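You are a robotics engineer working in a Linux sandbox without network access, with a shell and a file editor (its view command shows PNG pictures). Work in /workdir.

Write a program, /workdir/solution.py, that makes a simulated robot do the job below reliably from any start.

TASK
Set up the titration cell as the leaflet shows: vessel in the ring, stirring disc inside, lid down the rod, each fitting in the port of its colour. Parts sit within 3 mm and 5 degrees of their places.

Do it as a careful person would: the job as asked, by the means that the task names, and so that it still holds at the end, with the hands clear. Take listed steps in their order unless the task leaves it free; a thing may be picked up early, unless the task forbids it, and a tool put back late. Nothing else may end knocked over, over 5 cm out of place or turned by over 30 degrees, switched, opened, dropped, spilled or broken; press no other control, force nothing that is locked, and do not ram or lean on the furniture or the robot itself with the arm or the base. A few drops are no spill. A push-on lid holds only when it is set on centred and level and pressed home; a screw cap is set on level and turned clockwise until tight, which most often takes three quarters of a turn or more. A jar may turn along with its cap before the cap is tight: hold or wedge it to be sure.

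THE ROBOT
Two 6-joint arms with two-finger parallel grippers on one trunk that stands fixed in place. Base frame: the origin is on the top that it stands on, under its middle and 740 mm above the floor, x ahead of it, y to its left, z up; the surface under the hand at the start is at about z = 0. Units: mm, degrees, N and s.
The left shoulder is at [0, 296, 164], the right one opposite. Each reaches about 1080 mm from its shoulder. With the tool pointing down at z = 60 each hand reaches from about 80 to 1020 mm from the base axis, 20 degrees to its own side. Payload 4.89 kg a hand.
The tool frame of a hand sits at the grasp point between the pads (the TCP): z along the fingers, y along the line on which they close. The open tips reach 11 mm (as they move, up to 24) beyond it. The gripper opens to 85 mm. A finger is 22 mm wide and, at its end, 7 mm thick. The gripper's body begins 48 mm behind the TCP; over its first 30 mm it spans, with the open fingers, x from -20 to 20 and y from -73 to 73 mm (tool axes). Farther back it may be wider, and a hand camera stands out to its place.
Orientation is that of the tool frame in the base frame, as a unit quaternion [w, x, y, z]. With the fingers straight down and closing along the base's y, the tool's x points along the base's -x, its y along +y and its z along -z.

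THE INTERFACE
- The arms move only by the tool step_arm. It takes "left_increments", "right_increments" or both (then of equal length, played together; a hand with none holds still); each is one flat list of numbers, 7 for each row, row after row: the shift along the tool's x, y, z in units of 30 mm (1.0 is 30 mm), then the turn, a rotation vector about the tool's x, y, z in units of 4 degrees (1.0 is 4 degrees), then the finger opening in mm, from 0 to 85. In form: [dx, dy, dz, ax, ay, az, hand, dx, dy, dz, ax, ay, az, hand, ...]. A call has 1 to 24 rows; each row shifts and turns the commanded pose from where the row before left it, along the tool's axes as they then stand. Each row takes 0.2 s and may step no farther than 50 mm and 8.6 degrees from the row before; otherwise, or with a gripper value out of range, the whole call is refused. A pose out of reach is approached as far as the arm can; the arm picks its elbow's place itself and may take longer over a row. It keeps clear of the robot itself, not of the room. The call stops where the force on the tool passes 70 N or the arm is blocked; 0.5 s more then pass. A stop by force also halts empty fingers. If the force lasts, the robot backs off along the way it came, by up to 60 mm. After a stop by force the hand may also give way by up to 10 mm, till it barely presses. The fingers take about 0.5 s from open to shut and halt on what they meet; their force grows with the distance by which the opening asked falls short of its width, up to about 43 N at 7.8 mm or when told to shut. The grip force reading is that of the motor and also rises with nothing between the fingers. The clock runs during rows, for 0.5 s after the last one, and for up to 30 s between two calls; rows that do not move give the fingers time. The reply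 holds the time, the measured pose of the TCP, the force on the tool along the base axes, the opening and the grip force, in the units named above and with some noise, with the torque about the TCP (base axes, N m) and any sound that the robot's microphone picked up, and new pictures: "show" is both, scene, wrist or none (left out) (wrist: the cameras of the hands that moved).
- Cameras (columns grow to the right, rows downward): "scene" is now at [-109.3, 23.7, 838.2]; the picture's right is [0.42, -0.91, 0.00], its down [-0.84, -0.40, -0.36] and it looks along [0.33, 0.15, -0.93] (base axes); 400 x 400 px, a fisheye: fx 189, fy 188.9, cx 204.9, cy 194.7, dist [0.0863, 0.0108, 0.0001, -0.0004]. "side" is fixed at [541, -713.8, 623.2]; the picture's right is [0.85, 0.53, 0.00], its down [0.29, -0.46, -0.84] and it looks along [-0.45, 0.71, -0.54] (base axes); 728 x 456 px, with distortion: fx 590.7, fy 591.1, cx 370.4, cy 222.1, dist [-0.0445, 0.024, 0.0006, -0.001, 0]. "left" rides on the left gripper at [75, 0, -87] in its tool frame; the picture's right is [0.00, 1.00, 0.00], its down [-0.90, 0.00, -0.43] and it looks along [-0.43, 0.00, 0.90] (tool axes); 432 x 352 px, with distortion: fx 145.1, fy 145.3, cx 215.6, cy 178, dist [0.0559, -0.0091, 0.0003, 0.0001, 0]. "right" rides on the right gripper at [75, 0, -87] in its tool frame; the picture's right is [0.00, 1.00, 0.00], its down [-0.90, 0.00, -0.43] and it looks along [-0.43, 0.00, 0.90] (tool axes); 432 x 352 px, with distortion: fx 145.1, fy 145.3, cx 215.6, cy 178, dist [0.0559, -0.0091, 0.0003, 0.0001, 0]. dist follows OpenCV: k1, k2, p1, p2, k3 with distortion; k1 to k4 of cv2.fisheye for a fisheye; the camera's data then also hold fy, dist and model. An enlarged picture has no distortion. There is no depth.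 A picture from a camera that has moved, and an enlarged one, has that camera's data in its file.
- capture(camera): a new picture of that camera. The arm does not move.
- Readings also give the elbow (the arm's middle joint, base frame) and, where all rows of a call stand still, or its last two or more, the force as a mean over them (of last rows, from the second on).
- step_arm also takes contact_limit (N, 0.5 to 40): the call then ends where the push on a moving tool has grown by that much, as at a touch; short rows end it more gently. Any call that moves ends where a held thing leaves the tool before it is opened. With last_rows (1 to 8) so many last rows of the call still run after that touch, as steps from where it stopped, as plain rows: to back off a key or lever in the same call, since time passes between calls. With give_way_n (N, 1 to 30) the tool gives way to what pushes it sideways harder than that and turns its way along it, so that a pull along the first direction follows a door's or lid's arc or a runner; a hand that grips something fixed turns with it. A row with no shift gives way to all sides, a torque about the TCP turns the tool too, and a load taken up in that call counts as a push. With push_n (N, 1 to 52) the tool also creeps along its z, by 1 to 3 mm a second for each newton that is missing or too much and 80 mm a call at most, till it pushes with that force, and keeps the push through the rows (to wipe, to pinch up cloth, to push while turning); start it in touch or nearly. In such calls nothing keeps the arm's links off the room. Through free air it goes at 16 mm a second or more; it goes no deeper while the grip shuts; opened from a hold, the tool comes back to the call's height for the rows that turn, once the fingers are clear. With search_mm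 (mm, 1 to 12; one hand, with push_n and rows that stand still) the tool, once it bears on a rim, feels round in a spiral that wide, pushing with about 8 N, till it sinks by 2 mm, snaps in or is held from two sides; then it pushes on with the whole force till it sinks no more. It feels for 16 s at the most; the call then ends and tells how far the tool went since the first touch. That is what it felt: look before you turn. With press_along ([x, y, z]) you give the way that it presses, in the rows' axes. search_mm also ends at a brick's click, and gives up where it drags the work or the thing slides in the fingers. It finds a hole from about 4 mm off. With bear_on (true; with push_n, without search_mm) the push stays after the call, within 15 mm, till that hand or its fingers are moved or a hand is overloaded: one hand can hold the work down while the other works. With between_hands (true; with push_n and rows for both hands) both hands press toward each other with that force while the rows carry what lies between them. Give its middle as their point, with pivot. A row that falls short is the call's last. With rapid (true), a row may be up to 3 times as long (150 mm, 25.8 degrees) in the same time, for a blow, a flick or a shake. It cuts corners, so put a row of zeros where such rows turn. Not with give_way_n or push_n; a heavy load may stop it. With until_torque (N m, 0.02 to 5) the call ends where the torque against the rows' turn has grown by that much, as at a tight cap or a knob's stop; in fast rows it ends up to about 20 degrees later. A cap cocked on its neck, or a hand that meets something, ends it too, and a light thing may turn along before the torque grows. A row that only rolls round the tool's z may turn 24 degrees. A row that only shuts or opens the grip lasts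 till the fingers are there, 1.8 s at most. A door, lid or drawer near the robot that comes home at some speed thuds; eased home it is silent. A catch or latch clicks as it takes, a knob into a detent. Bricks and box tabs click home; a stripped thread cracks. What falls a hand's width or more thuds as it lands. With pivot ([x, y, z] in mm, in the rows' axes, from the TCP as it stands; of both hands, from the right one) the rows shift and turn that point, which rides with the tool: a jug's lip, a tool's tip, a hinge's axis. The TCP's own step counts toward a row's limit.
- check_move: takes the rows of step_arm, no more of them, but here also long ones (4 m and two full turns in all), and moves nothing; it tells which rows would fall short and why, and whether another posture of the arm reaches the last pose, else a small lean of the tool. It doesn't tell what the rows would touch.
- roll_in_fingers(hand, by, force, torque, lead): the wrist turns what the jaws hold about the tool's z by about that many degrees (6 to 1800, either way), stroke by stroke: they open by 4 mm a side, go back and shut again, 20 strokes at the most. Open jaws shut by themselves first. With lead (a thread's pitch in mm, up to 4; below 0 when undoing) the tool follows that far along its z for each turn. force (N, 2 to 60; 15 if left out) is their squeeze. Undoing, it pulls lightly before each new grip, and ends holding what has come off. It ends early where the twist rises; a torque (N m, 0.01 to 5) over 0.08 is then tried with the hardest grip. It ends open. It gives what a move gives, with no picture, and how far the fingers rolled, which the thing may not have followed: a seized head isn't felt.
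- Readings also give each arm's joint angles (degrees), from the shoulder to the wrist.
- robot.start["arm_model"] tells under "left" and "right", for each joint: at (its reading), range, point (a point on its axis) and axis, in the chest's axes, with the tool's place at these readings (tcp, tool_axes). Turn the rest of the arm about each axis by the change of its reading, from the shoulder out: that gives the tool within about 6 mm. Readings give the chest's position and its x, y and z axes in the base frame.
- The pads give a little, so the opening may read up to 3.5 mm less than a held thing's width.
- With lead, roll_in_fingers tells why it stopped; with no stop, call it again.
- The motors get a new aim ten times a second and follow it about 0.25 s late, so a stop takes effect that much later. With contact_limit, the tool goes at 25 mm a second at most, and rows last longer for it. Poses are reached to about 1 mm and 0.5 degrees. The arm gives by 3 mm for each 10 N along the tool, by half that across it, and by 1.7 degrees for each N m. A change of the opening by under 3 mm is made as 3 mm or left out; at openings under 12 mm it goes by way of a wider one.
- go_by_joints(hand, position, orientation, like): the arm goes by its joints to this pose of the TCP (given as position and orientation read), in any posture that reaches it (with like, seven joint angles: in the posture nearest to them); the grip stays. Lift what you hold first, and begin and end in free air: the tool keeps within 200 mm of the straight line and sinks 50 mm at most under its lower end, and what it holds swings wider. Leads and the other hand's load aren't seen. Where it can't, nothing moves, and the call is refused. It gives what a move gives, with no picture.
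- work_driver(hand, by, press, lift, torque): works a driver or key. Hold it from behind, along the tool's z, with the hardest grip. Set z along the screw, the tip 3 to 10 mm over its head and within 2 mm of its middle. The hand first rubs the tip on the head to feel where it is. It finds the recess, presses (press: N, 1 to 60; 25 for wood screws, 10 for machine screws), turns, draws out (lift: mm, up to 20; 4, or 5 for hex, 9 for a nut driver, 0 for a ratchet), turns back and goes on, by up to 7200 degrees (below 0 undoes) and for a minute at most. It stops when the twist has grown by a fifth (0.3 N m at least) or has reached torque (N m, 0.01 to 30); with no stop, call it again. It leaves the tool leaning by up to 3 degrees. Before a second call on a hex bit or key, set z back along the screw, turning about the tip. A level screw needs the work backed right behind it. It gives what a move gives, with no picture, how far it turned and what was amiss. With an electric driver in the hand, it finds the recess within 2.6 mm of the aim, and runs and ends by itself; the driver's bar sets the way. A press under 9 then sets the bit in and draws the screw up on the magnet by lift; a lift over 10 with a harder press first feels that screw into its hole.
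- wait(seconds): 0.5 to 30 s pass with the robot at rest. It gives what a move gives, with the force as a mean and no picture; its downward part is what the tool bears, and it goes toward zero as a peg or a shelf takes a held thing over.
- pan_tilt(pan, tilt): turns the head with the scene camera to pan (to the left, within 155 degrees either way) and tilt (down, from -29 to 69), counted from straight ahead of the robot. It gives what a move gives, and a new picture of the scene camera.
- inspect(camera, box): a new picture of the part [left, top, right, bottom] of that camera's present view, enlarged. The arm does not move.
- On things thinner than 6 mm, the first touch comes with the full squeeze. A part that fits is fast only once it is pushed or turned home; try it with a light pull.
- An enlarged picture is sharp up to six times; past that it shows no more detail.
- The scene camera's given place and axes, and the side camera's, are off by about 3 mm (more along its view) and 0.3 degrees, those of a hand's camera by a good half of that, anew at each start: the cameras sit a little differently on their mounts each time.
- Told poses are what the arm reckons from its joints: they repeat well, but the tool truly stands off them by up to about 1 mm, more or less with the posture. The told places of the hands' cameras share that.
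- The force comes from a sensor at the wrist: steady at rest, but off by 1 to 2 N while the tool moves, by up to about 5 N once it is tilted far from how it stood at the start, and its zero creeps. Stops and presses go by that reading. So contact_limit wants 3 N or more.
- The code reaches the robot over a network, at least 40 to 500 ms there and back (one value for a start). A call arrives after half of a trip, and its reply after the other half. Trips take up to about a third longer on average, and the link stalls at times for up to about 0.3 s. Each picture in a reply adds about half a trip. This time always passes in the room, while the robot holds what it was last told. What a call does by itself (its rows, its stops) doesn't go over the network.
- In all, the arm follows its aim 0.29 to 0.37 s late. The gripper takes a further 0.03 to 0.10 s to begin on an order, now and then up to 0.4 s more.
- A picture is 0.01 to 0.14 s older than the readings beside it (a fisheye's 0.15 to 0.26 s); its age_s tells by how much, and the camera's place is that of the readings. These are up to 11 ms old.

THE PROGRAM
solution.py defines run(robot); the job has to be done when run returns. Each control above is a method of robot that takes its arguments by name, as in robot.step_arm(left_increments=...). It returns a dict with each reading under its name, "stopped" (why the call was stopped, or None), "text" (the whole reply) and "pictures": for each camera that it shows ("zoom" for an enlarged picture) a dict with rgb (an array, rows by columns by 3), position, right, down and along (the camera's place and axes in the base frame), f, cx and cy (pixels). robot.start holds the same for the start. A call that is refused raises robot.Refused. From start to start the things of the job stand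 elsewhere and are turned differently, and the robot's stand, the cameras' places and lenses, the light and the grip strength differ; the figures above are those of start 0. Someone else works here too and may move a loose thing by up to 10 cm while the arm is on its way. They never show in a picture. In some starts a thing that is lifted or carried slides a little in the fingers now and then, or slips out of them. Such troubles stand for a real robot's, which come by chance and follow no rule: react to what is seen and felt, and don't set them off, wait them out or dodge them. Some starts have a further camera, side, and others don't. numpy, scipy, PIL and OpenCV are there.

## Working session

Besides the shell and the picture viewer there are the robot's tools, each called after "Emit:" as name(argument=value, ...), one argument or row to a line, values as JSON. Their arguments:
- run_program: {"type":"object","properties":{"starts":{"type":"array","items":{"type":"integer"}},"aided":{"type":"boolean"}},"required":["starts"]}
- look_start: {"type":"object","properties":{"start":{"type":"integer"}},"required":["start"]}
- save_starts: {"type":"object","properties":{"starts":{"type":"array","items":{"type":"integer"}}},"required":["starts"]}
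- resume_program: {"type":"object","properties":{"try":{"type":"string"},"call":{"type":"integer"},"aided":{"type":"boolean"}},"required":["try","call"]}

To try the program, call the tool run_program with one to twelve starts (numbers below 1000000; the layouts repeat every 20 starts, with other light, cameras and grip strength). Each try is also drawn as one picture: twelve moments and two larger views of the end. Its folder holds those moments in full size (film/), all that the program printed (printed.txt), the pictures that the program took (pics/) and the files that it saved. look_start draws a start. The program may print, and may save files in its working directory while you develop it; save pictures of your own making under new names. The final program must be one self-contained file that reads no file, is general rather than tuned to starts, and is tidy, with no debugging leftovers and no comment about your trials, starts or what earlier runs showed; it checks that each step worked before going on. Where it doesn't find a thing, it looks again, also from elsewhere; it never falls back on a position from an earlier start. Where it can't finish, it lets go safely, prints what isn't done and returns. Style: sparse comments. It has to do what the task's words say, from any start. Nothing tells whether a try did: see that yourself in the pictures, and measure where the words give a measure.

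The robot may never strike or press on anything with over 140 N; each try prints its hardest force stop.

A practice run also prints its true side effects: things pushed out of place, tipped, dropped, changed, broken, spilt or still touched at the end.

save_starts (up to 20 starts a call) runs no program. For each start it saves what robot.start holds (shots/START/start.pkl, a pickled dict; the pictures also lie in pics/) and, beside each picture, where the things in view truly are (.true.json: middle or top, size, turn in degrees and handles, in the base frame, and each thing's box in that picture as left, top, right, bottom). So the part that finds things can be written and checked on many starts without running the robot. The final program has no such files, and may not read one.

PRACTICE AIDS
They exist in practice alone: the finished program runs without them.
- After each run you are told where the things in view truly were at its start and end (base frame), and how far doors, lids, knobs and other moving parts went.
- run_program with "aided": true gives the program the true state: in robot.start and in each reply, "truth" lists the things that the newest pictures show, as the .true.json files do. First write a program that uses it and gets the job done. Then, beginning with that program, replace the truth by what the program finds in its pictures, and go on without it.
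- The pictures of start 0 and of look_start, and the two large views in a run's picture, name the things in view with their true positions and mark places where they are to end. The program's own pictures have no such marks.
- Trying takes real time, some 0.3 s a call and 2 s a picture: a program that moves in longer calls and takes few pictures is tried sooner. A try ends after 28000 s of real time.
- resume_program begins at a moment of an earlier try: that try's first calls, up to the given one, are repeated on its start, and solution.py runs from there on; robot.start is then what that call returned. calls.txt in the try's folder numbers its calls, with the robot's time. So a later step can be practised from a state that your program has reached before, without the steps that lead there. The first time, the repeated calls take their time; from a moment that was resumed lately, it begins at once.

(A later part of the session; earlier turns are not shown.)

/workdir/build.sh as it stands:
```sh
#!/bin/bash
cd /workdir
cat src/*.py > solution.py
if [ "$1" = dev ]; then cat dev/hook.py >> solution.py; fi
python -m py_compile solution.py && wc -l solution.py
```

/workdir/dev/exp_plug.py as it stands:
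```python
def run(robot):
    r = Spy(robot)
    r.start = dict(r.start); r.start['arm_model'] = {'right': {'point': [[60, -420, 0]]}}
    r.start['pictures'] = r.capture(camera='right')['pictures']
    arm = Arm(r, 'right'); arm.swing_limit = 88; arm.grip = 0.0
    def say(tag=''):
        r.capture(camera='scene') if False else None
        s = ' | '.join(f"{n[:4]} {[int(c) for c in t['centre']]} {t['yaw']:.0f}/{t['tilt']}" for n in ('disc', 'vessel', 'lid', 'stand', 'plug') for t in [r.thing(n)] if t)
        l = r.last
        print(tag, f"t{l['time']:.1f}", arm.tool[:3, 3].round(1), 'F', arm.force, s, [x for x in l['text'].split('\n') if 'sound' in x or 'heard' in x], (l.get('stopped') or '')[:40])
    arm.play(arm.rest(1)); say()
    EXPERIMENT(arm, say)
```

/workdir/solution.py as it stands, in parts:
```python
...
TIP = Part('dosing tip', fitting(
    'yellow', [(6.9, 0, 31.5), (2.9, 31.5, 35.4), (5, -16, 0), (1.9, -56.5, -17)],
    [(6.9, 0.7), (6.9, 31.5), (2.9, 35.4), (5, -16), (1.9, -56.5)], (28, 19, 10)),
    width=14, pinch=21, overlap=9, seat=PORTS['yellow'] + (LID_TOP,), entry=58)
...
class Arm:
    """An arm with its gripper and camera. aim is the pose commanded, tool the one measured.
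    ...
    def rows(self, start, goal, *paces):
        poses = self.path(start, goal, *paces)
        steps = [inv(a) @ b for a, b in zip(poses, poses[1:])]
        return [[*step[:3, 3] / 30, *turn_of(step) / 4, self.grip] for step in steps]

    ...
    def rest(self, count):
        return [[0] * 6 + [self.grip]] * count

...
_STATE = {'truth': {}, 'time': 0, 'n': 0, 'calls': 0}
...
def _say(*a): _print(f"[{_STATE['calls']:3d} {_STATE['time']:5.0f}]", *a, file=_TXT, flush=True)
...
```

Emit:
run_program(
  starts=[62,64,65,66,67,68],
)

```text
start 62: the program ran to its end; ended at 680 s after 344 calls; force stops 0; side effects: none; picture: runs/056_start62/film.png
truly, at the start (base frame, mm): titration stand middle [343.0, -50.0, 80.0], turned 19.0 degrees; titration vessel middle [361.0, 283.0, 48.0], turned -113.0 degrees; stirring disc middle [280.0, 253.0, 13.0], turned 61.0 degrees; cell lid middle [293.0, 121.0, 22.0], turned -115.0 degrees; septum plug middle [308.0, -312.0, 76.0], turned -104.0 degrees; dosing tip middle [329.0, -231.0, 61.0], turned -104.0 degrees; platinum electrode middle [298.0, -353.0, 69.0], turned -104.0 degrees; drying tube middle [319.0, -272.0, 102.0], turned -104.0 degrees; lens wipe box middle [640.0, -560.0, 35.0], turned -97.0 degrees; titration cell leaflet middle [583.0, 35.0, 133.0], turned -89.0 degrees; cell parts holder middle [298.0, 203.0, 4.0], turned -100.0 degrees; fitting holder middle [310.0, -291.0, 37.0], turned -104.0 degrees
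truly, at the end (base frame, mm): titration stand middle [343.0, -50.0, 80.0], turned 19.0 degrees; titration vessel middle [348.0, -63.0, 86.0], turned -164.0 degrees; stirring disc middle [349.0, -64.0, 55.0], turned 36.0 degrees; cell lid middle [341.0, -42.0, 133.0], turned 21.0 degrees; septum plug middle [342.0, -78.0, 140.0], turned -112.0 degrees; dosing tip middle [365.0, -69.0, 125.0], turned -128.0 degrees; platinum electrode middle [333.0, -55.0, 133.0], turned 29.0 degrees; drying tube middle [356.0, -46.0, 166.0], turned -69.0 degrees
The cell is set up.
views 104 cpu 39

start 64: the program ran to its end; ended at 464 s after 323 calls; force stops 0; side effects: none; picture: runs/056_start64/film.png
truly, at the start (base frame, mm): titration stand middle [293.0, -14.0, 80.0], turned 111.0 degrees; titration vessel middle [372.0, 364.0, 48.0], turned 126.0 degrees; stirring disc middle [299.0, 312.0, 13.0], turned -75.0 degrees; cell lid middle [342.0, 246.0, 22.0], turned -57.0 degrees; septum plug middle [334.0, -266.0, 76.0], turned -113.0 degrees; dosing tip middle [367.0, -189.0, 61.0], turned -113.0 degrees; platinum electrode middle [317.0, -304.0, 69.0], turned -113.0 degrees; drying tube middle [351.0, -227.0, 102.0], turned -113.0 degrees; titration cell leaflet middle [592.0, -44.0, 133.0], turned -85.0 degrees; lens wipe box middle [640.0, -460.0, 35.0], turned -97.0 degrees; cell parts holder middle [351.0, 264.0, 4.0], turned -75.0 degrees; fitting holder middle [339.0, -245.0, 37.0], turned -113.0 degrees
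truly, at the end (base frame, mm): titration stand middle [201.0, 25.0, 80.0], turned 106.0 degrees; titration vessel middle [214.0, 30.0, 86.0], turned 67.0 degrees; stirring disc middle [215.0, 30.0, 55.0], turned -87.0 degrees; cell lid middle [194.0, 24.0, 133.0], turned 106.0 degrees; septum plug middle [230.0, 22.0, 140.0], turned -117.0 degrees; dosing tip middle [223.0, 46.0, 125.0], turned -60.0 degrees; platinum electrode middle [206.0, 15.0, 133.0], turned -74.0 degrees; drying tube middle [199.0, 39.0, 166.0], turned -22.0 degrees; lens wipe box middle [640.0, -460.0, 35.0], turned -97.0 degrees
The cell is set up.
views 99 cpu 38

start 65: the program ran to its end; ended at 465 s after 326 calls; force stops 0; side effects: none; picture: runs/056_start65/film.png
truly, at the start (base frame, mm): titration stand middle [346.0, 31.0, 80.0], turned 68.0 degrees; titration vessel middle [367.0, 351.0, 48.0], turned 57.0 degrees; stirring disc middle [274.0, 314.0, 13.0], turned -87.0 degrees; cell lid middle [279.0, 185.0, 22.0], turned -29.0 degrees; septum plug middle [297.0, -268.0, 76.0], turned -82.0 degrees; dosing tip middle [285.0, -185.0, 61.0], turned -82.0 degrees; platinum electrode middle [303.0, -310.0, 69.0], turned -82.0 degrees; drying tube middle [291.0, -227.0, 102.0], turned -82.0 degrees; titration cell leaflet middle [619.0, 14.0, 133.0], turned -91.0 degrees; fitting holder middle [290.0, -248.0, 37.0], turned -82.0 degrees; lens wipe box middle [640.0, -460.0, 35.0], turned -97.0 degrees; cell parts holder middle [315.0, 256.0, 4.0], turned -87.0 degrees
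truly, at the end (base frame, mm): titration stand middle [346.0, 31.0, 80.0], turned 68.0 degrees; titration vessel middle [359.0, 25.0, 86.0], turned 4.0 degrees; stirring disc middle [358.0, 26.0, 55.0], turned -121.0 degrees; cell lid middle [339.0, 34.0, 133.0], turned 68.0 degrees; septum plug middle [366.0, 10.0, 140.0], turned 17.0 degrees; dosing tip middle [376.0, 33.0, 125.0], turned -88.0 degrees; platinum electrode middle [343.0, 19.0, 133.0], turned -73.0 degrees; drying tube middle [352.0, 42.0, 166.0], turned -45.0 degrees; lens wipe box middle [640.0, -460.0, 35.0], turned -97.0 degrees
The cell is set up.
views 98 cpu 33

start 66: the program ran to its end; ended at 637 s after 339 calls; force stops 0; side effects: none; picture: runs/056_start66/film.png
truly, at the start (base frame, mm): titration stand middle [260.0, -20.0, 80.0], turned -115.0 degrees; titration vessel middle [297.0, 274.0, 48.0], turned -97.0 degrees; stirring disc middle [231.0, 282.0, 13.0], turned -97.0 degrees; cell lid middle [239.0, 158.0, 22.0], turned 31.0 degrees; septum plug middle [297.0, -234.0, 76.0], turned -99.0 degrees; dosing tip middle [311.0, -151.0, 61.0], turned -99.0 degrees; platinum electrode middle [290.0, -275.0, 69.0], turned -99.0 degrees; drying tube middle [304.0, -192.0, 102.0], turned -99.0 degrees; titration cell leaflet middle [539.0, -60.0, 133.0], turned -89.0 degrees; lens wipe box middle [590.0, -510.0, 35.0], turned -97.0 degrees; cell parts holder middle [261.0, 218.0, 4.0], turned -97.0 degrees
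truly, at the end (base frame, mm): titration stand middle [260.0, -20.0, 80.0], turned -115.0 degrees; titration vessel middle [248.0, -14.0, 86.0], turned -154.0 degrees; stirring disc middle [248.0, -14.0, 55.0], turned -139.0 degrees; cell lid middle [268.0, -24.0, 133.0], turned -115.0 degrees; septum plug middle [243.0, 2.0, 140.0], turned -112.0 degrees; dosing tip middle [232.0, -21.0, 125.0], turned -95.0 degrees; platinum electrode middle [265.0, -9.0, 133.0], turned -111.0 degrees; drying tube middle [254.0, -32.0, 166.0], turned -50.0 degrees; lens wipe box middle [590.0, -510.0, 35.0], turned -97.0 degrees
The cell is set up.
views 104 cpu 38

start 67: the program ran to its end; ended at 606 s after 327 calls; force stops 0; side effects: none; picture: runs/056_start67/film.png
truly, at the start (base frame, mm): titration stand middle [307.0, -170.0, 80.0], turned 106.0 degrees; titration vessel middle [303.0, 218.0, 48.0], turned -102.0 degrees; stirring disc middle [239.0, 232.0, 13.0], turned -102.0 degrees; cell lid middle [294.0, 101.0, 22.0], turned 114.0 degrees; septum plug middle [307.0, -420.0, 76.0], turned -95.0 degrees; dosing tip middle [314.0, -336.0, 61.0], turned -95.0 degrees; platinum electrode middle [303.0, -462.0, 69.0], turned -95.0 degrees; drying tube middle [310.0, -378.0, 102.0], turned -95.0 degrees; titration cell leaflet middle [534.0, -131.0, 133.0], turned -85.0 degrees; cell parts holder middle [263.0, 165.0, 4.0], turned -102.0 degrees; lens wipe box middle [590.0, -610.0, 35.0], turned -97.0 degrees
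truly, at the end (base frame, mm): titration stand middle [307.0, -170.0, 80.0], turned 106.0 degrees; titration vessel middle [321.0, -166.0, 86.0], turned -131.0 degrees; stirring disc middle [319.0, -166.0, 55.0], turned -124.0 degrees; cell lid middle [300.0, -172.0, 133.0], turned 106.0 degrees; septum plug middle [336.0, -174.0, 140.0], turned -3.0 degrees; dosing tip middle [329.0, -151.0, 125.0], turned 86.0 degrees; platinum electrode middle [312.0, -182.0, 133.0], turned -33.0 degrees; drying tube middle [305.0, -157.0, 166.0], turned 12.0 degrees; label tape roll middle [590.0, 390.0, 10.0], turned -90.0 degrees; titration cell leaflet middle [534.0, -131.0, 133.0], turned -85.0 degrees
The cell is set up.
views 98 cpu 36

start 68: the program ran to its end; ended at 588 s after 336 calls; force stops 0; side effects: none; picture: runs/056_start68/film.png
truly, at the start (base frame, mm): titration stand middle [335.0, 46.0, 80.0], turned -177.0 degrees; titration vessel middle [341.0, 409.0, 48.0], turned -105.0 degrees; stirring disc middle [277.0, 427.0, 13.0], turned -105.0 degrees; cell lid middle [337.0, 274.0, 22.0], turned 39.0 degrees; septum plug middle [317.0, -181.0, 76.0], turned -76.0 degrees; dosing tip middle [296.0, -99.0, 61.0], turned -76.0 degrees; platinum electrode middle [327.0, -221.0, 69.0], turned -76.0 degrees; drying tube middle [307.0, -140.0, 102.0], turned -76.0 degrees; titration cell leaflet middle [558.0, 166.0, 133.0], turned -97.0 degrees; fitting holder middle [308.0, -161.0, 37.0], turned -76.0 degrees; lens wipe box middle [640.0, -410.0, 35.0], turned -97.0 degrees; cell parts holder middle [298.0, 359.0, 4.0], turned -105.0 degrees
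truly, at the end (base frame, mm): titration stand middle [335.0, 46.0, 80.0], turned -177.0 degrees; titration vessel middle [335.0, 59.0, 86.0], turned -178.0 degrees; stirring disc middle [335.0, 58.0, 55.0], turned 6.0 degrees; cell lid middle [336.0, 37.0, 133.0], turned -177.0 degrees; septum plug middle [347.0, 72.0, 140.0], turned -103.0 degrees; dosing tip middle [322.0, 71.0, 125.0], turned -148.0 degrees; platinum electrode middle [348.0, 47.0, 133.0], turned 2.0 degrees; drying tube middle [323.0, 45.0, 166.0], turned -103.0 degrees; lens wipe box middle [640.0, -410.0, 35.0], turned -97.0 degrees; titration cell leaflet middle [558.0, 166.0, 133.0], turned -97.0 degrees
The cell is set up.
views 103 cpu 39
```

```bash
cd /workdir && ls runs | tail -8 && cat dev/hook.py && cat dev/sum.py && python dev/sum.py 056 | head -80
```

```text
054_start60
055_start60
056_start62
056_start64
056_start65
056_start66
056_start67
056_start68


# ---- development logging (not part of the final program)
import pickle as _pickle, sys as _sys, time as _time, traceback as _tb
np.set_printoptions(precision=1, suppress=True, linewidth=170)
_LOG = {'views': [], 'fits': []}
_STATE = {'truth': {}, 'time': 0, 'n': 0, 'calls': 0}
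def _vec(T): return np.r_[T[:3, 3], turn_of(T)]
_print, _TXT = print, open('log.txt', 'w')
def _say(*a): _print(f"[{_STATE['calls']:3d} {_STATE['time']:5.0f}]", *a, file=_TXT, flush=True)
def print(*a): _print(*a); _print(*a, file=_TXT, flush=True)
_view_init = View.__init__
def _init(self, picture, arm):
    _view_init(self, picture, arm)
    self.raw = picture['rgb']; self.n = len(_LOG['views'])
    _LOG['views'].append(dict(picture={k: v for k, v in picture.items() if k != 'rgb'}, png=cv2.imencode('.png', picture['rgb'])[1],
        correction=arm.correction, white=arm.white, tool=arm.tool, opening=arm.opening, part=arm.part and arm.part.name, held=arm.held,
        side=arm.side, caller=[f.name for f in _tb.extract_stack()[-6:-1]], call=_STATE['calls']))
View.__init__ = _init
_fit = fit
def fit(shape, T, views, spread, frame=None):
    F, g = _fit(shape, T, views, spread, frame)
    who = _sys._getframe(1)
    while who.f_code.co_name.startswith('<') or who.f_code.co_name == 'best_fit': who = who.f_back
    name = who.f_code.co_name
    _LOG['fits'].append(dict(who=name, shape=(shape.walls, shape.rings, shape.paint, shape.middle, shape.hiders, shape.mouth), T0=T, T=F, g=g, spread=spread, frame=frame,
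        views=[v.n for v in views], cameras=[v.camera for v in views], load=[bool(v.load and v.load[0] is shape) for v in views]))
    d = inv(frame) @ F @ inv(T) @ frame if frame is not None else None
    if name == 'sight_load' and who.f_back.f_code.co_name == 'coax_disc': pass
    elif name not in ('scan', 'cell_guesses', 'calibrate', 'offset_from_seat', 'disc_in', '_disc_in', 'fit_disc') and not (name == 'locate' and shape is DISC.shaded):
        _say(f"  fit#{len(_LOG['fits'])-1} {name} v{[v.n for v in views]} g{g:.2f}", 'at', F[:3, 3], f'tilt {tilt_of(F):.1f} hd {heading_of(F):.1f}', 'moved',
             _vec(d) if d is not None else apply(F, shape.middle) - apply(T, shape.middle))
    return F, g
def _wrap(cls, name, show):
    old = getattr(cls, name)
    def new(self, *a, **k):
        t = _time.process_time()
        r = old(self, *a, **k)
        s = show(self, r, *a, **k)
        if s is not None: _say(name, s, f'({_time.process_time()-t:.1f}s)')
        return r
    setattr(cls, name, new)
_wrap(Job, 'calibrate', lambda s, r, arm: f'{arm.side} {_vec(arm.correction).round(2).tolist()} cell {_vec(s.cell)}')
_wrap(Job, 'scan', lambda s, r, part, views, fallen: f'{part.name} {fallen} ' + ' '.join(f"{T[:3,3]} g{([f['g'] for f in _LOG['fits'] if f['T'] is T]+[0])[0]:.2f}" for T in r))
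_wrap(Job, 'locate', lambda s, r, part: f'{part.name} {_vec(s.sightings[part][0])} g{max(f["g"] for f in _LOG["fits"] if f["views"] == [v.n for v in r[1]]):.2f} #{len(_LOG["fits"])-1}')
_wrap(Job, 'plan_grasp', lambda s, r, arm, part, tray: f'{part.name} tray {len(tray)} bite {part.bite(inv(r) @ s.sightings[part][0])} tool {r[:3,3]} tilt {angle_between(r[:3,2],-UP):.0f} lean {angle_between(r[:3,2],-s.sightings[part][0][:3,2]):.0f} roll {arm.roll_at(r):.0f} swing {arm.swing_at(r):.0f}/{arm.swing_limit:.0f}')
_wrap(Job, 'lower', lambda s, r, arm, part, goal: f'{part.name} left {r:.1f} xy {arm.tool[:2,3]-goal[:2,3]} F {_STATE.get(arm.side)}')
_wrap(Job, 'offset_from_seat', lambda s, r, arm, part: f'{part.name} {None if r is None else _vec(r)} g{max(f["g"] for f in _LOG["fits"][-7:] if f["who"] in ("offset_from_seat", "disc_in")):.2f} #{len(_LOG["fits"])-1}')
_wrap(Arm, 'take', lambda s, r, part, T: f'{part.name} opening {s.opening} held {_vec(s.held)}')
_wrap(Arm, 'play', lambda s, r, rows, **k: f'{r[:70].replace("the force on the tool changed by as much","TOUCH")} {({a: b for a, b in k.items() if a != "press_along"})} at {s.tool[:3,3]} F {_STATE.get(s.side)}' if r else None)
_wrap(Job, 'plan_tipping', lambda s, r, arm: f'lift {r[1]} roll {arm.roll_at(r[0]):.0f} dir {r[0][:3,2]}')
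_wrap(Arm, 'rock', lambda s, r, far, dwell=0: f'{norm(turn_of(far)):.1f} dwell {dwell} from {_STATE.get("disc")}')
_disc_in = disc_in
def disc_in(*a):
    o = _disc_in(*a); _STATE['disc'] = (None if o is None else o[:3, 3], round(max(f['g'] for f in _LOG['fits'][-7:]), 2), len(_LOG['views']) - 1); return o
_wrap(Job, 'coax_disc', lambda s, r, arm: f'{_STATE.get("disc")}')
_wrap(Job, 'free_spot', lambda s, r, arm: str(r))
_wrap(Arm, 'release', lambda s, r, o: f'{o} -> {s.opening}')
_wrap(Arm, 'reaches', lambda s, r, *p: None if r else _STATE['text'][:200].replace('\n', ' '))
_wrap(Arm, '__init__', lambda s, r, *a: _STATE.setdefault('arms', []).append(s))
class _Spy:
    def __init__(self, robot): self._robot = robot; self.start = robot.start; self.Refused = robot.Refused
    def __getattr__(self, name):
        def call(**k):
            if _STATE['time'] > 1300 + _STATE.setdefault('t0', self.start.get('time', 0)): raise SystemError('dev time limit')
            r = getattr(self._robot, name)(**k)
            _STATE['calls'] += 1; _STATE['time'] = r.get('time', _STATE['time']); _STATE['text'] = r.get('text')
            for side in ('left', 'right'):
                if side + '_wrist_force' in r: _STATE[side] = r[side + '_wrist_force']
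            for line in (r.get('text') or '').split('\n'):
                if line.startswith(('sound', 'heard')): _say('SOUND', line)
                if 'out of reach' in line and name == 'step_arm': _say('SHORT', line[:170])
            t = r.get('truth')
            if t:
                for x in (t['things'] if isinstance(t, dict) else t):
                    c = np.array(x['centre'], float); tag = 'base'
                    for arm in _STATE.get('arms', []):
                        if arm.part and arm.part.name in x['name'] and arm.side + '_position' in r:
                            w, i, j, k_ = r[arm.side + '_orientation']
                            c = Rotation.from_quat([i, j, k_, w]).inv().apply(c - r[arm.side + '_position']); tag = 'HAND'
                        elif arm.part and arm.part.name in x['name']: tag = None
                    if tag is None: continue
                    old = _STATE['truth'].get(x['name'])
                    if old is None or old[2] != tag or norm(old[0] - c) > 1.6 or abs(old[1] - x['tilt']) > 1.5:
                        if old is not None: _say('      truth', x['name'], tag, c, x['yaw'], x['tilt'])
                        _STATE['truth'][x['name']] = (c, x['tilt'], tag)
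            return r
        return call
_run = run
def run(robot):
    try: _run(_Spy(robot))
    except SystemError as e: print(e)
    finally:
        _pickle.dump(_LOG, open('log.pkl', 'wb'))
        print('views', len(_LOG['views']), 'cpu', round(_time.process_time()))
"""sum.py RUN...: short account of runs"""
import sys,glob,re
for a in sys.argv[1:]:
  for d in sorted(glob.glob(f'runs/{a}*')):
    print('==',d)
    for l in open((glob.glob(d+'/log.txt') or [d+'/printed.txt'])[0]):
        l=l.rstrip()
        if not l.startswith('[') or 'SOUND' in l: print('  !!',l[:200])
        elif any(w in l for w in (' offset_from_seat ',' lower ',' coax_disc ',' plan_tipping ')): print('  ',re.sub(r' \(\d.*s\)$','',l)[:150])
== runs/056_start62
   [ 55   117] lower vessel left 0.5 xy [0.  0.1] F [0.0, 0.4, 1.4]
   [ 62   128] offset_from_seat vessel [ 0.1  0.5 -0.6 -0.  -0.1 -0. ] g0.85 #38
   [ 89   187] lower stirring disc left 0.3 xy [0.5 0.4] F [0.0, -0.1, 0.7]
   [ 97   199] offset_from_seat stirring disc [-13.2  -3.7   0.    0.   -0.   -0. ] g0.85 #129
   [ 98   199] plan_tipping lift 32 roll 4 dir [-0.3  0.3 -0.9]
   [121   248] coax_disc (array([-0.2, -0.2,  0.3]), 0.7, 39)
   [124   256] lower vessel left 4.2 xy [ 0.2 -0.6] F [-0.1, 0.7, 1.4]
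   [131   267] offset_from_seat vessel [ 0.5 -0.6 -0.3 -0.  -0.1  0. ] g0.85 #231
   [135   273] offset_from_seat stirring disc [ 0.8 -0.8  0.4 -0.  -0.   0. ] g0.83 #240
   [162   331] lower lid left -2.6 xy [-0.1  0.6] F [-0.1, 0.2, 1.6]
   [169   342] offset_from_seat lid [ 0.1 -0.8  0.2 -0.1  0.1  0.8] g0.90 #253
   [216   436] lower septum plug left 11.8 xy [0.8 0.5] F [-1.1, -1.2, 3.2]
   [221   446] lower septum plug left 5.3 xy [-0.1  0.2] F [0.6, -0.6, 3.6]
   [227   454] offset_from_seat septum plug [ 0.9  0.2  5.8 -1.2  3.8 -0. ] g0.94 #284
   [238   474] offset_from_seat septum plug [ 0.5  0.1  0.5 -0.1 -0.4 -0. ] g0.94 #287
   [266   530] lower dosing tip left 0.7 xy [0.2 0.3] F [-0.9, -0.3, 0.8]
   [273   541] offset_from_seat dosing tip [-0.1  0.1  0.2  0.3 -0.6  0. ] g0.93 #302
   [301   600] lower platinum electrode left -0.8 xy [-0.2  0.3] F [-0.6, -1.3, 1.2]
   [308   610] offset_from_seat platinum electrode [ 0.2 -0.  -0.3  0.3 -0.  -0. ] g0.86 #317
   [335   663] lower drying tube left 1.2 xy [0.3 0.3] F [-0.2, -1.0, 1.8]
   [342   674] offset_from_seat drying tube [ 0.1  0.3  0.9 -0.2 -0.2 -0. ] g0.87 #332
  !! The cell is set up.
  !! views 104 cpu 39
== runs/056_start64
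   [ 70   112] lower vessel left 0.0 xy [ 0.4 -0. ] F [-0.2, 1.1, -0.4]
   [ 77   120] offset_from_seat vessel [-0.2  0.  -0.1  0.2 -0.1 -0. ] g0.79 #50
   [104   163] lower stirring disc left 0.6 xy [ 0.9 -0.3] F [0.3, 0.8, -0.5]
   [112   172] offset_from_seat stirring disc [-0.  -0.3  0.2 -0.   0.  -0. ] g0.88 #141
   [141   217] lower lid left -0.5 xy [ 0.6 -0.1] F [0.0, 0.3, 0.5]
   [149   225] offset_from_seat lid [-0.2 -0.4 -0.1 -0.2  0.  -0.6] g0.89 #154
   [196   293] lower septum plug left 12.2 xy [0.5 0.5] F [-0.3, -1.1, 4.4]
   [201   300] lower septum plug left 6.4 xy [-0.2 -0.4] F [0.6, -0.9, 1.8]
   [207   306] offset_from_seat septum plug [ 0.2 -0.5  6.9  0.4  0.2 -0. ] g0.83 #188
   [218   320] offset_from_seat septum plug [-0.  -0.4  0.5  0.4  0.3 -0. ] g0.87 #191
   [246   360] lower dosing tip left 1.8 xy [0.1 0.4] F [0.4, -0.6, 1.0]
   [252   366] offset_from_seat dosing tip [ 0.1  0.1  0.3  0.3 -0.7  0. ] g0.91 #206
   [280   409] lower platinum electrode left 3.1 xy [0.1 0. ] F [0.9, -0.8, 0.4]
   [287   416] offset_from_seat platinum electrode [ 0.3 -0.   0.2  0.5  0.2 -0. ] g0.84 #221
   [314   452] lower drying tube left 1.3 xy [ 0.3 -0.1] F [0.2, -0.1, 0.9]
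   [321   459] offset_from_seat drying tube [ 0.2 -0.1  1.2  0.1  0.1 -0. ] g0.87 #236
  !! The cell is set up.
  !! views 99 cpu 38
== runs/056_start65
   [ 54    82] lower vessel left -0.2 xy [0.1 0. ] F [-0.1, -0.6, 0.9]
   [ 61    90] offset_from_seat vessel [-0.  -0.3  0.   0.1  0.  -0. ] g0.82 #38
   [ 88   133] lower stirring disc left -0.8 xy [ 0.7 -0.2] F [-0.5, -0.4, -0.1]
   [ 96   142] offset_from_seat stirring disc [ 3.4  0.1  0.5 -0.   0.  -0. ] g0.86 #129
   [ 97   142] plan_tipping lift 32 roll -0 dir [-0.3  0.3 -0.9]
   [108   161] coax_disc (array([-0.1, -0. , -0.8]), 0.78, 33)
   [111   167] lower vessel left 0.5 xy [0.3 0.1] F [-2.2, 0.8, 0.0]
   [118   176] offset_from_seat vessel [-0.5 -0.3 -0.2  0.1 -0.  -0. ] g0.82 #165
   [122   179] offset_from_seat stirring disc [-0.   1.1  0.1 -0.  -0.  -0. ] g0.81 #174
   [149   221] lower lid left -0.7 xy [ 0.4 -0.3] F [-0.4, -0.4, 0.1]
   [156   229] offset_from_seat lid [-0.6 -0.2 -0.4 -0.1  0.  -0.2] g0.88 #187
   [203   298] lower septum plug left 5.4 xy [0.9 0.4] F [0.4, -0.1, 1.6]
   [209   304] offset_from_seat septum plug [ 0.2 -0.   6.9 -0.2  0.5 -0. ] g0.87 #218
   [220   319] offset_from_seat septum plug [ 0.3 -0.1  0.8  0.1  0.6 -0. ] g0.87 #221
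   [248   359] lower dosing tip left 1.0 xy [ 0.3 -0.3] F [0.5, -0.1, 1.3]
   [255   367] offset_from_seat dosing tip [-0.1 -0.1  0.7 -0.8 -0.1 -0. ] g0.78 #236
   [283   410] lower platinum electrode left 0.6 xy [-0.7  0.4] F [0.3, 0.4, 2.2]
   [290   417] offset_from_seat platinum electrode [-0.1  0.2  0.3  0.3  0.3  0. ] g0.73 #251
   [317   453] lower drying tube left 0.9 xy [-0.3 -0.1] F [0.2, -0.2, 1.6]
   [324   460] offset_from_seat drying tube [ 0.2 -0.1  1.  -0.1  0.2  0. ] g0.79 #266
  !! The cell is set up.
  !! views 98 cpu 33
== runs/056_start66
   [ 55   110] lower vessel left -0.2 xy [0.5 0. ] F [0.5, 0.1, 0.7]
   [ 62   120] offset_from_seat vessel [-0.2  0.5 -0.   0.  -0.   0. ] g0.84 #38
   [ 89   176] lower stirring disc left -0.1 xy [ 0.5 -0.2] F [0.6, -0.6, -0.2]
   [ 97   188] offset_from_seat stirring disc None g0.13 #129
   [ 98   188] plan_tipping lift 52 roll 7 dir [-0.3  0.3 -0.9]
   [121   236] coax_disc (array([ 0.1, -0.1,  0.6]), 0.69, 39)
   [124   245] lower vessel left 0.1 xy [-0.  -0.2] F [0.3, -0.5, 0.6]
   [131   256] offset_from_seat vessel [-0.5  0.1 -0.1 -0.  -0.1  0. ] g0.86 #231
   [135   261] offset_from_seat stirring disc [ 0.5  0.2 -0.2  0.  -0.   0. ] g0.89 #240
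   [162   315] lower lid left 0.3 xy [ 0.2 -0.5] F [0.0, -0.3, 1.0]
   [169   325] offset_from_seat lid [ 0.8  0.1 -0.  -0.1  0.   0.1] g0.91 #255
   [216   416] lower septum plug left 8.4 xy [0.5 0.1] F [1.3, -0.5, 1.0]
   [222   425] offset_from_seat septum plug [-0.3  0.2  6.8  0.1  0.7  0. ] g0.87 #296Exception ignored on flushing sys.stdout:
BrokenPipeError: [Errno 32] Broken pipe
```

View /workdir/runs/056_start62/film.png

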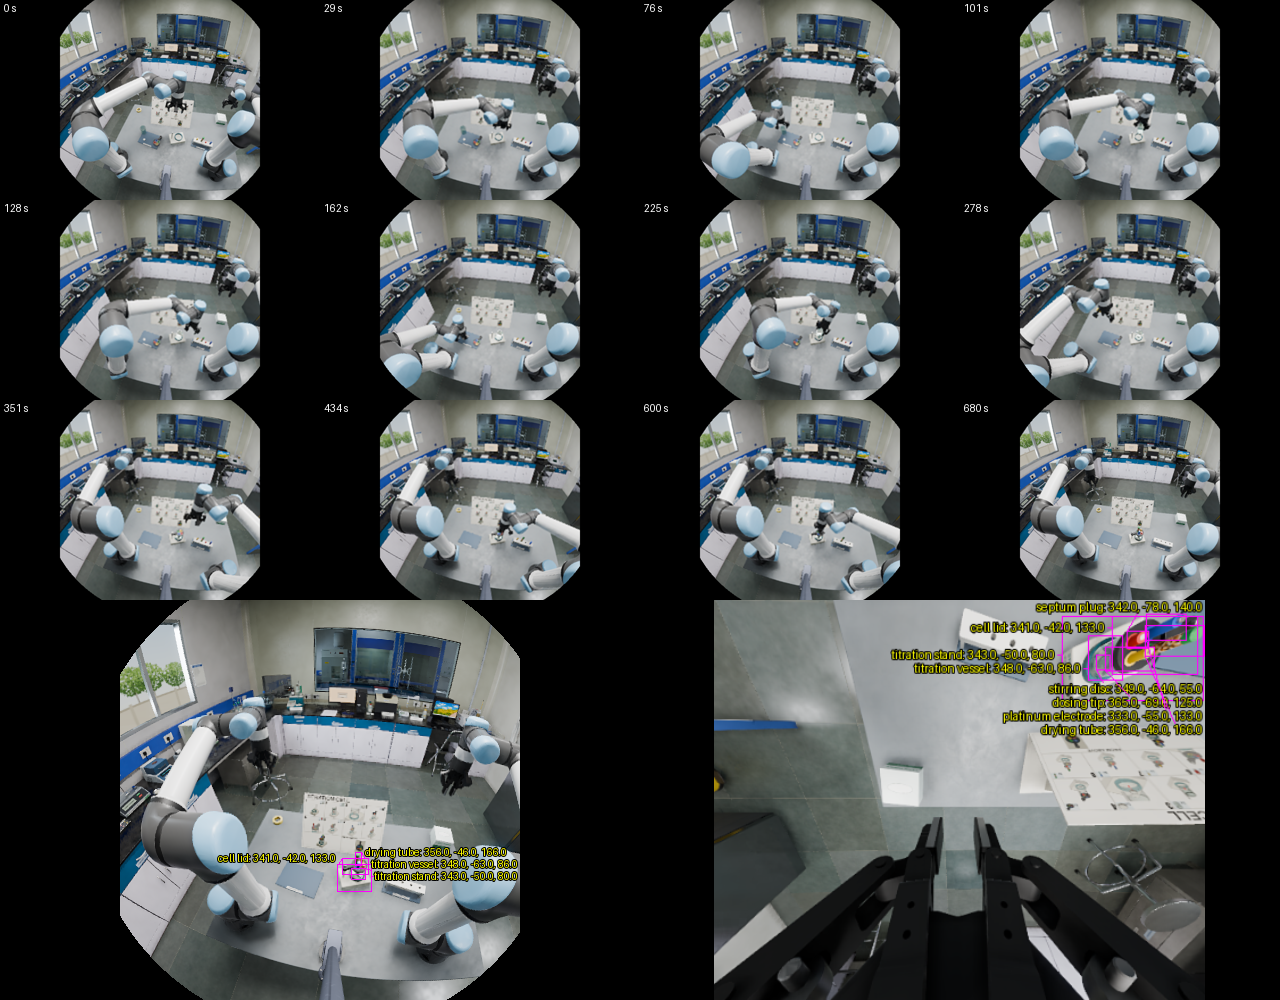

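```bash
cd /workdir && grep -l "slipped" runs/*/log.txt runs/*/printed.txt 2>/dev/null; ls runs/056_start62; for f in $(grep -l "slipped" runs/*/log.txt); do echo == $f; grep -B6 -A3 "slipped" $f | cut -c1-190; done; ls runs | wc -l; for d in runs/0[2-5]*; do if [ -f $d/printed.txt ]; then echo "$d: $(grep -v '^\[' $d/printed.txt | grep -v '^views' | tr '\n' '|' | cut -c1-170)"; fi; done
```

```text
runs/020_start18/printed.txt
runs/027_start14/printed.txt
runs/031_start48/printed.txt
calls.txt
film
film.png
log.pkl
log.txt
pics
printed.txt
solution.py
106
runs/020_start18: lid: it slipped out of the fingers|lid: it does not go into its seat|septum plug: the right arm did not get where it was going|septum plug: it is not to be found|septum p
runs/022_start18: vessel: it has been moved|The cell is set up.|
runs/022_start2: The cell is set up.|
runs/024_start11: the stand is not to be found|Not done: vessel, stirring disc, lid, septum plug, dosing tip, platinum electrode, drying tube|
runs/025_start0: stirring disc: it is not to be found|stirring disc: it is not to be found|stirring disc: it is not to be found|stirring disc: it is not to be found|stirring disc: it is n
runs/025_start1: The cell is set up.|
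runs/025_start11: stirring disc: there is no way to take hold of it|stirring disc: a finger met something|stirring disc: there is no way to take hold of it|stirring disc: there is no way t
runs/025_start9: The cell is set up.|
runs/026_start0: left z 330 roll 0|   100 ['ok', 'ok', 'ok', ' the other arm:50.0', ' the other arm:89.0', ' the other arm:131.0', ' the other arm:33.0']|   150 ['ok', 'ok', 'ok', ' the o
runs/027_start0: stirring disc: it has been moved|stirring disc: it has been moved|stirring disc: it has been moved|stirring disc: it has been moved|stirring disc: it has been moved|stirr
runs/027_start11: stirring disc: it is not to be found|stirring disc: it is not to be found|stirring disc: the right arm did not get where it was going|stirring disc: the right arm did not
runs/027_start14: stirring disc: it slipped out of the fingers|Not done: stirring disc, lid, septum plug, dosing tip, platinum electrode, drying tube|
runs/028_start11: start 202.4 open 22.1 grip 42.7 pos [233.2, -10.5, 131.5] F [-0.6, 0.1, -0.4] [-0.03, -0.12, 0.05] [([232.0, -4.0, 111.0], 0)] None|release 203.8 open 23.6 grip 0.0 pos [
runs/029_start11: time: 658.2|left_position: [539.4, 385.5, 450.5]|left_orientation: [0.003, 0.0, 1.0, 0.002]|left_wrist_force: [-0.9, -0.6, -0.6]|left_ft_torque: [0.09, -0.16, 0.02]|left_
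runs/030_start0: The cell is set up.|
runs/030_start11: The cell is set up.|
runs/030_start14: lid: the stand is not to be found|The cell is set up.|
runs/031_start42: The cell is set up.|
runs/031_start43: The cell is set up.|
runs/031_start47: The cell is set up.|
runs/031_start48: stirring disc: there is no room to lay it flat|stirring disc: there is no room to lay it flat|stirring disc: there is no room to lay it flat|stirring disc: there is no ro
runs/031_start55: stirring disc: there is no room to lay it flat|stirring disc: there is no room to lay it flat|stirring disc: there is no room to lay it flat|stirring disc: there is no ro
runs/031_start56: The cell is set up.|
runs/031_start57: The cell is set up.|
runs/031_start58: The cell is set up.|
runs/032_start43: lost {'name': 'stirring disc', 'centre': [351.0, 369.0, 5.0], 'size': [22.0, 22.0, 10.0], 'yaw': -98.0, 'tilt': 0, 'foot_top_z': [0.0, 10.0]}|d4 25.5 0,0|d6 25.5 6,100|
runs/033_start43: lost {'name': 'stirring disc', 'centre': [344.0, 257.0, 19.0], 'size': [22.0, 22.0, 10.0], 'yaw': 171.0, 'tilt': 90, 'foot_top_z': [6.0, 32.0]}|d9 20,25.5 0,0 2,-4|d6 20,
runs/035_start43: start [-13.2 -10.5   8.9]|10 [-12.9  -9.1   9.2] 10|13 [-12.6  -9.3   9.3] 13|16 [-12.1  -9.3   9.5] 16|19 [12.9 10.4  8.9] 19|
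runs/036_start43: 
runs/038_start43: 
runs/039_start42: The cell is set up.|
runs/039_start43: The cell is set up.|
runs/039_start48: The cell is set up.|
runs/039_start55: stirring disc: it does not go into its seat|The cell is set up.|
runs/040_start48: 1 None true (array([-2. ,  1.7]), 90, -152.0) [0. 0. 0.]|2 None true (array([15.1,  5.6]), 90, -139.0) [0. 0. 0.]|3 [-13.5   9. ] true (array([-12.9,   9.3]), 180, 102.0)
runs/041_start48: 1 None true (array([-2. ,  1.7]), 90, -152.0) [0. 0. 0.]|2 None true (array([11.6, 11.7]), 90, -146.0) [0. 0. 0.]|3 None true (array([ -8.2, -10. ]), 90, -153.0) [0. 0. 0
runs/042_start48: 1 None true (array([-2. ,  1.7]), 90, -152.0) [0. 0. 0.]|2 None true (array([-15.1,  -3.4]), 90, 14.0) [0. 0. 0.]|3 None true (array([  8.5, -18.8]), 90, -155.0) [0. 0. 0
runs/043_start48: 1 None true (array([-2. ,  1.7]), 90, -155.0) [0. 0. 0.]|2 None true (array([ -3.8, -19.4]), 90, -9.0) [0. 0. 0.]|3 None true (array([15.5, 13. ]), 90, -45.0) [0. 0. 0.]|
runs/044_start60: The cell is set up.|
runs/044_start61: The cell is set up.|
runs/044_start63: The cell is set up.|
runs/044_start69: The cell is set up.|
runs/044_start71: stirring disc: the fingers did not close on it|The cell is set up.|
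runs/044_start74: The cell is set up.|
runs/045_start60: 
runs/046_start60: 
runs/047_start60: 
runs/048_start60: 
runs/049_start60: 
runs/050_start60: 
runs/051_start60:  t383.9 [261.4 -33.2 185.9] F [-0.5  0.3  1.3] disc [274, -48, 55] 66/180 | vess [273, -47, 86] -125/0 | lid [295, -50, 133] -96/0 | stan [287, -49, 80] -96/0 | plug [262
runs/052_start60:  t383.9 [261.4 -33.2 185.9] F [-0.6  0.6  0.9] disc [274, -48, 55] 66/180 | vess [273, -47, 86] -125/0 | lid [295, -50, 133] -96/0 | stan [287, -49, 80] -96/0 | plug [262
runs/053_start60:  t596.0 [284.6 -60.5 221.7] F [-0.8  0.5 -0.2] disc [264, -52, 55] 82/180 | vess [273, -48, 86] -126/0 | lid [295, -50, 133] -95/0 | stan [287, -49, 80] -96/0 | plug [263
runs/054_start60: 
runs/055_start60:  t383.9 [261.4 -33.2 185.9] F [-0.5  0.3  1.3] disc [274, -48, 55] 66/180 | vess [273, -47, 86] -125/0 | lid [295, -50, 133] -96/0 | stan [287, -49, 80] -96/0 | plug [262
runs/056_start62: The cell is set up.|
runs/056_start64: The cell is set up.|
runs/056_start65: The cell is set up.|
runs/056_start66: The cell is set up.|
runs/056_start67: The cell is set up.|
runs/056_start68: The cell is set up.|
```

```bash
cd /workdir && for f in runs/020_start18 runs/027_start14 runs/031_start48; do echo == $f; grep -B9 -A3 -m1 "slipped" $f/printed.txt | cut -c1-200; done; cat dev/exp_head.py; cat dev/mk_plug.py; cat dev/ed.py
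```

```text
== runs/020_start18
[101   170] locate lid [351.7 170.9  27.5   0.    0.  -35.2] g0.92 #63 (0.3s)
[102   170] plan_grasp lid tool [351.7 170.9  31.4] tilt 0 lean 0 roll 75 (0.4s)
[105   180]   fit#64 pick v[33] g0.92 at [351.4 170.9  27.3] tilt 0.2 hd -35.2 moved [-0.3 -0.  -0.2]
[105   180]   fit#65 pick v[31, 32, 33] g0.92 at [351.6 170.9  27.3] tilt 0.0 hd -35.2 moved [-0.  -0.  -0.1]
[108   188] take lid opening 70.0 (0.0s)
[109   189]       truth cell lid HAND [-20.4  -0.8   9.6] -35.0 0
[110   191]       truth cell lid HAND [-14.6  -3.5 133.2] -4.0 0
[110   191] play stopped in row 5 (left hand): the held thing left the tool; the commanded pose is now the measured one {} at [351.5 170.6 155.2] F [-0.1, 0.2, 0.0] (0.0s)
[111   193]       truth cell lid base [363. 180.  22.] -4.0 0
lid: it slipped out of the fingers
[116   199]   fit#66 locate v[34, 35] g0.11 at [358.5 167.7  28.6] tilt 4.1 hd -33.2 moved [ 6.5 -2.9  1.3]
[124   207] scan lid False [361.8 159.2  27.5] g0.87 [363.8 184.1  28.8] g0.16 (4.2s)
[128   216]   fit#73 locate v[40, 41] g0.88 at [362.2 159.8  29. ] tilt 1.4 hd -4.3 moved [0.3 0.6 1.5]
== runs/027_start14
[ 75   119]       truth stirring disc HAND [-6.9 -0.2 22.6] 50.0 0
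[ 77   122]       truth stirring disc HAND [-7.1  0.3 22.4] 50.0 20
[ 78   122]   fit#111 sight_load v[24] g0.68 at [225.7 264.5 177.9] tilt 20.3 hd -1.1 moved [-0.5  0.  -0.6  0.  -0.  -0. ]
[ 78   122]   fit#112 sight_load v[24] g0.74 at [226.7 264.2 176.4] tilt 20.3 hd -1.1 moved [-0.   0.  -2.4  0.  -0.  -0. ]
[ 78   122]   fit#113 sight_load v[24] g0.74 at [226.7 264.2 176.4] tilt 20.3 hd -1.1 moved [-0.   0.  -2.4  0.  -0.  -0. ]
[ 80   124] SOUND heard: thud
[ 80   124]       truth stirring disc HAND [  0.   -7.1 195.6] 77.0 0
[ 80   124] play stopped in row 4 (left hand): the held thing left the tool; the comman {} at [253.7 311.2 202.6] F [-0.9, 0.5, -0.3] (0.0s)
[ 81   125]       truth stirring disc base [209. 292.  13.] 77.0 0
stirring disc: it slipped out of the fingers
[ 85   130]   fit#114 find_cell v[25, 26] g0.75 at [182.5  -4.5   0. ] tilt 0.0 hd -171.8 moved [-0.5  0.5  0. ]
[ 85   130] offset_from_seat stirring disc None g0.11 #121 (0.5s)
[ 89   135] locate stirring disc [209.4 292.2   9.9   0.    0.    0. ] g0.92 #191 (3.8s)
== runs/031_start48
stirring disc: there is no room to lay it flat
[162   214]   fit#153 sight_load v[66] g0.63 at [344.6 344.6 301.5] tilt 10.0 hd -30.0 moved [-0.3 -0.  -0.5  0.   0.   0. ]
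[162   214]   fit#154 sight_load v[66] g0.69 at [345.4 344.6 300.2] tilt 10.0 hd -30.0 moved [ 0.2 -0.  -1.9  0.  -0.  -0. ]
[162   214]   fit#155 sight_load v[66] g0.69 at [345.6 344.6 299.8] tilt 10.0 hd -30.0 moved [ 0.4 -0.  -2.3  0.  -0.  -0. ]
[166   218] free_spot [330.6 399.4   8. ] (0.1s)
stirring disc: there is no room to lay it flat
[168   222] SOUND heard: thud
[168   222] play stopped in row 4 (left hand): the held thing left the tool; the comman {} at [280.3 428.9 202.1] F [-0.3, 0.1, 0.1] (0.0s)
[169   223] release 40 -> 39.9 (0.0s)
it slipped out of the fingers
[170   225] SOUND heard: thud, thud
Not done: stirring disc, lid, septum plug, dosing tip, platinum electrode, drying tube
views 69 cpu 22

class Spy:
    def __init__(s, robot): s._r = robot; s.start = robot.start; s.Refused = robot.Refused; s.truth = robot.start.get('truth'); s.last = None
    def __getattr__(s, name):
        def call(**k):
            r = getattr(s._r, name)(**k); s.last = r if 'time' in r else s.last
            if r.get('truth'): s.truth = r['truth']
            return r
        return call
    def thing(s, name):
        t = s.truth; t = t['things'] if isinstance(t, dict) else t
        return next((x for x in t if name in x['name']), None)

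import pickle
def setup(robot):
    r = Spy(robot)
    r.start = dict(r.start); r.start['arm_model'] = {'left': {'point': [[60, 420, 0]]}}
    r.start['pictures'] = r.capture(camera='left')['pictures']
    arm = Arm(r, 'left'); arm.swing_limit = 88
    return r, arm
import sys,glob
s=''.join(open(f).read() for f in sorted(glob.glob('src/*.py')))+open('dev/exp_head.py').read()+open('dev/exp_plug.py').read()+sys.stdin.read()
open('solution.py','w').write(s)
def sub(f,a,b):
    s=open(f).read(); assert s.count(a)==1,(f,a,s.count(a)); open(f,'w').write(s.replace(a,b))
def between(f,a,b,new):
    s=open(f).read(); assert s.count(a)==1,(f,a); i=s.index(a); j=s.index(b,i+len(a)); open(f,'w').write(s[:i]+new+s[j:])
A,B,C,D,J,H='src/a_head.py','src/b_shapes.py','src/c_vision.py','src/d_arm.py','src/e_job.py','dev/hook.py'
```

```bash
cd /workdir && cp -r src src_056 && cat > dev/drop.py <<'EOF'

# ---- dev: lets go of parts on the way, to practise the recovery
_DROP = {}
_play2 = Arm.play
def _dropping(self, rows, **o):
    if self.part in _DROP and not o and any(abs(v) > 0.05 for r in rows for v in r[:6]):
        _DROP[self.part] -= 1
        if _DROP[self.part] == 0:
            del _DROP[self.part]
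            j, w = max(0, len(rows) // 2 - 1), min(85, self.part.width + 25)
            _say('DROPPING', self.part.name, self.tool[:3, 3])
            _play2(self, rows[:j] + [r[:6] + [w] for r in rows[j:j + 2]] + [[0] * 6 + [w]] * 2 + self.rest(5))
            return 'dropped'
    return _play2(self, rows, **o)
Arm.play = _dropping
_run2 = run
def run(robot):
    rng = np.random.default_rng(int(abs(robot.start['left_position'][0]) * 10 + abs(robot.start['right_position'][1]) * 1000 + robot.start['pictures']['left']['rgb'].sum()) + SEED)
    for p in DROPS: _DROP[p] = int(rng.integers(LO, HI + 1))
    _STATE['t0'] = 1500
    _run2(robot)
EOF
cat > mkdrop.sh <<'EOF'
#!/bin/bash
# mkdrop.sh "PLUG, TIP" LO HI SEED
cd /workdir
./build.sh dev
echo "DROPS = [$1]; LO = $2; HI = $3; SEED = ${4:-0}" >> solution.py
cat dev/drop.py >> solution.py
python -m py_compile solution.py
EOF
chmod +x mkdrop.sh && ./mkdrop.sh "PLUG, TIP, ELECTRODE, TUBE" 2 5
```

```text
1509 solution.py
```

Emit:
run_program(
  starts=[64,65],
  aided=true,
)

```text
start 64: the program ran to its end; ended at 397 s after 294 calls; force stops 0; side effects: none; picture: runs/057_start64/film.png
truly, at the start (base frame, mm): titration stand middle [293.0, -14.0, 80.0], turned 111.0 degrees; titration vessel middle [372.0, 364.0, 48.0], turned 126.0 degrees; stirring disc middle [299.0, 312.0, 13.0], turned -75.0 degrees; cell lid middle [342.0, 246.0, 22.0], turned -57.0 degrees; septum plug middle [334.0, -266.0, 76.0], turned -113.0 degrees; dosing tip middle [367.0, -189.0, 61.0], turned -113.0 degrees; platinum electrode middle [317.0, -304.0, 69.0], turned -113.0 degrees; drying tube middle [351.0, -227.0, 102.0], turned -113.0 degrees; titration cell leaflet middle [592.0, -44.0, 133.0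], turned -85.0 degrees; lens wipe box middle [640.0, -460.0, 35.0], turned -97.0 degrees; cell parts holder middle [351.0, 264.0, 4.0], turned -75.0 degrees; fitting holder middle [339.0, -245.0, 37.0], turned -113.0 degrees
truly, at the end (base frame, mm): titration stand middle [293.0, -14.0, 80.0], turned 111.0 degrees; titration vessel middle [306.0, -9.0, 86.0], turned 69.0 degrees; stirring disc middle [306.0, -9.0, 55.0], turned -113.0 degrees; cell lid middle [285.0, -16.0, 133.0], turned 110.0 degrees; septum plug middle [258.0, -283.0, 8.0], turned -101.0 degrees; dosing tip middle [287.0, -69.0, 53.0], turned -143.0 degrees; platinum electrode middle [317.0, -304.0, 69.0], turned -113.0 degrees; drying tube middle [351.0, -227.0, 102.0], turned -113.0 degrees; fitting holder middle [339.0, -245.0, 37.0], turned -113.0 degrees
septum plug: it slipped out of the fingers
dosing tip: it slipped out of the fingers
dosing tip: the right arm did not get where it was going
dosing tip: the right arm did not get where it was going
dosing tip: the right arm did not get where it was going
dosing tip: the right arm did not get where it was going
dosing tip: the right arm did not get where it was going
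dosing tip: the right arm did not get where it was going
dosing tip: the right arm did not get where it was going
dosing tip: the right arm did not get where it was going
dosing tip: the right arm did not get where it was going
dosing tip: the right arm did not get where it was going
dosing tip: the right arm did not get where it was going
dosing tip: the right arm did not get where it was going
dosing tip: the right arm did not get where it was going
dosing tip: the right arm did not get where it was going
dosing tip: the right arm did not get where it was going
dosing tip: the right arm did not get where it was going
dosing tip: the right arm did not get where it was going
dosing tip: the right arm did not get where it was going
the right arm did not get where it was going
Not done: dosing tip, platinum electrode, drying tube
views 89 cpu 34

start 65: the program ran to its end; ended at 521 s after 403 calls; force stops 0; side effects: none; picture: runs/057_start65/film.png
truly, at the start (base frame, mm): titration stand middle [346.0, 31.0, 80.0], turned 68.0 degrees; titration vessel middle [367.0, 351.0, 48.0], turned 57.0 degrees; stirring disc middle [274.0, 314.0, 13.0], turned -87.0 degrees; cell lid middle [279.0, 185.0, 22.0], turned -29.0 degrees; septum plug middle [297.0, -268.0, 76.0], turned -82.0 degrees; dosing tip middle [285.0, -185.0, 61.0], turned -82.0 degrees; platinum electrode middle [303.0, -310.0, 69.0], turned -82.0 degrees; drying tube middle [291.0, -227.0, 102.0], turned -82.0 degrees; titration cell leaflet middle [619.0, 14.0, 133.0], turned -91.0 degrees; fitting holder middle [290.0, -248.0, 37.0], turned -82.0 degrees; lens wipe box middle [640.0, -460.0, 35.0], turned -97.0 degrees; cell parts holder middle [315.0, 256.0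, 4.0], turned -87.0 degrees
truly, at the end (base frame, mm): titration stand middle [346.0, 31.0, 80.0], turned 68.0 degrees; titration vessel middle [359.0, 25.0, 86.0], turned 4.0 degrees; stirring disc middle [359.0, 25.0, 55.0], turned -120.0 degrees; cell lid middle [339.0, 33.0, 133.0], turned 68.0 degrees; septum plug middle [404.0, 79.0, 16.0], turned -78.0 degrees; dosing tip middle [394.0, 80.0, 33.0], turned -166.0 degrees; platinum electrode middle [303.0, -310.0, 69.0], turned -82.0 degrees; drying tube middle [291.0, -227.0, 102.0], turned -82.0 degrees; lens wipe box middle [640.0, -460.0, 35.0], turned -97.0 degrees
septum plug: it slipped out of the fingers
dosing tip: it slipped out of the fingers
dosing tip: there is no way to take hold of it
dosing tip: there is no way to take hold of it
dosing tip: there is no way to take hold of it
dosing tip: there is no way to take hold of it
dosing tip: there is no way to take hold of it
dosing tip: there is no way to take hold of it
dosing tip: there is no way to take hold of it
dosing tip: there is no way to take hold of it
dosing tip: there is no way to take hold of it
dosing tip: there is no way to take hold of it
dosing tip: there is no way to take hold of it
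dosing tip: there is no way to take hold of it
dosing tip: there is no way to take hold of it
dosing tip: there is no way to take hold of it
dosing tip: there is no way to take hold of it
dosing tip: there is no way to take hold of it
dosing tip: there is no way to take hold of it
dosing tip: there is no way to take hold of it
Not done: dosing tip, platinum electrode, drying tube
views 160 cpu 40
```

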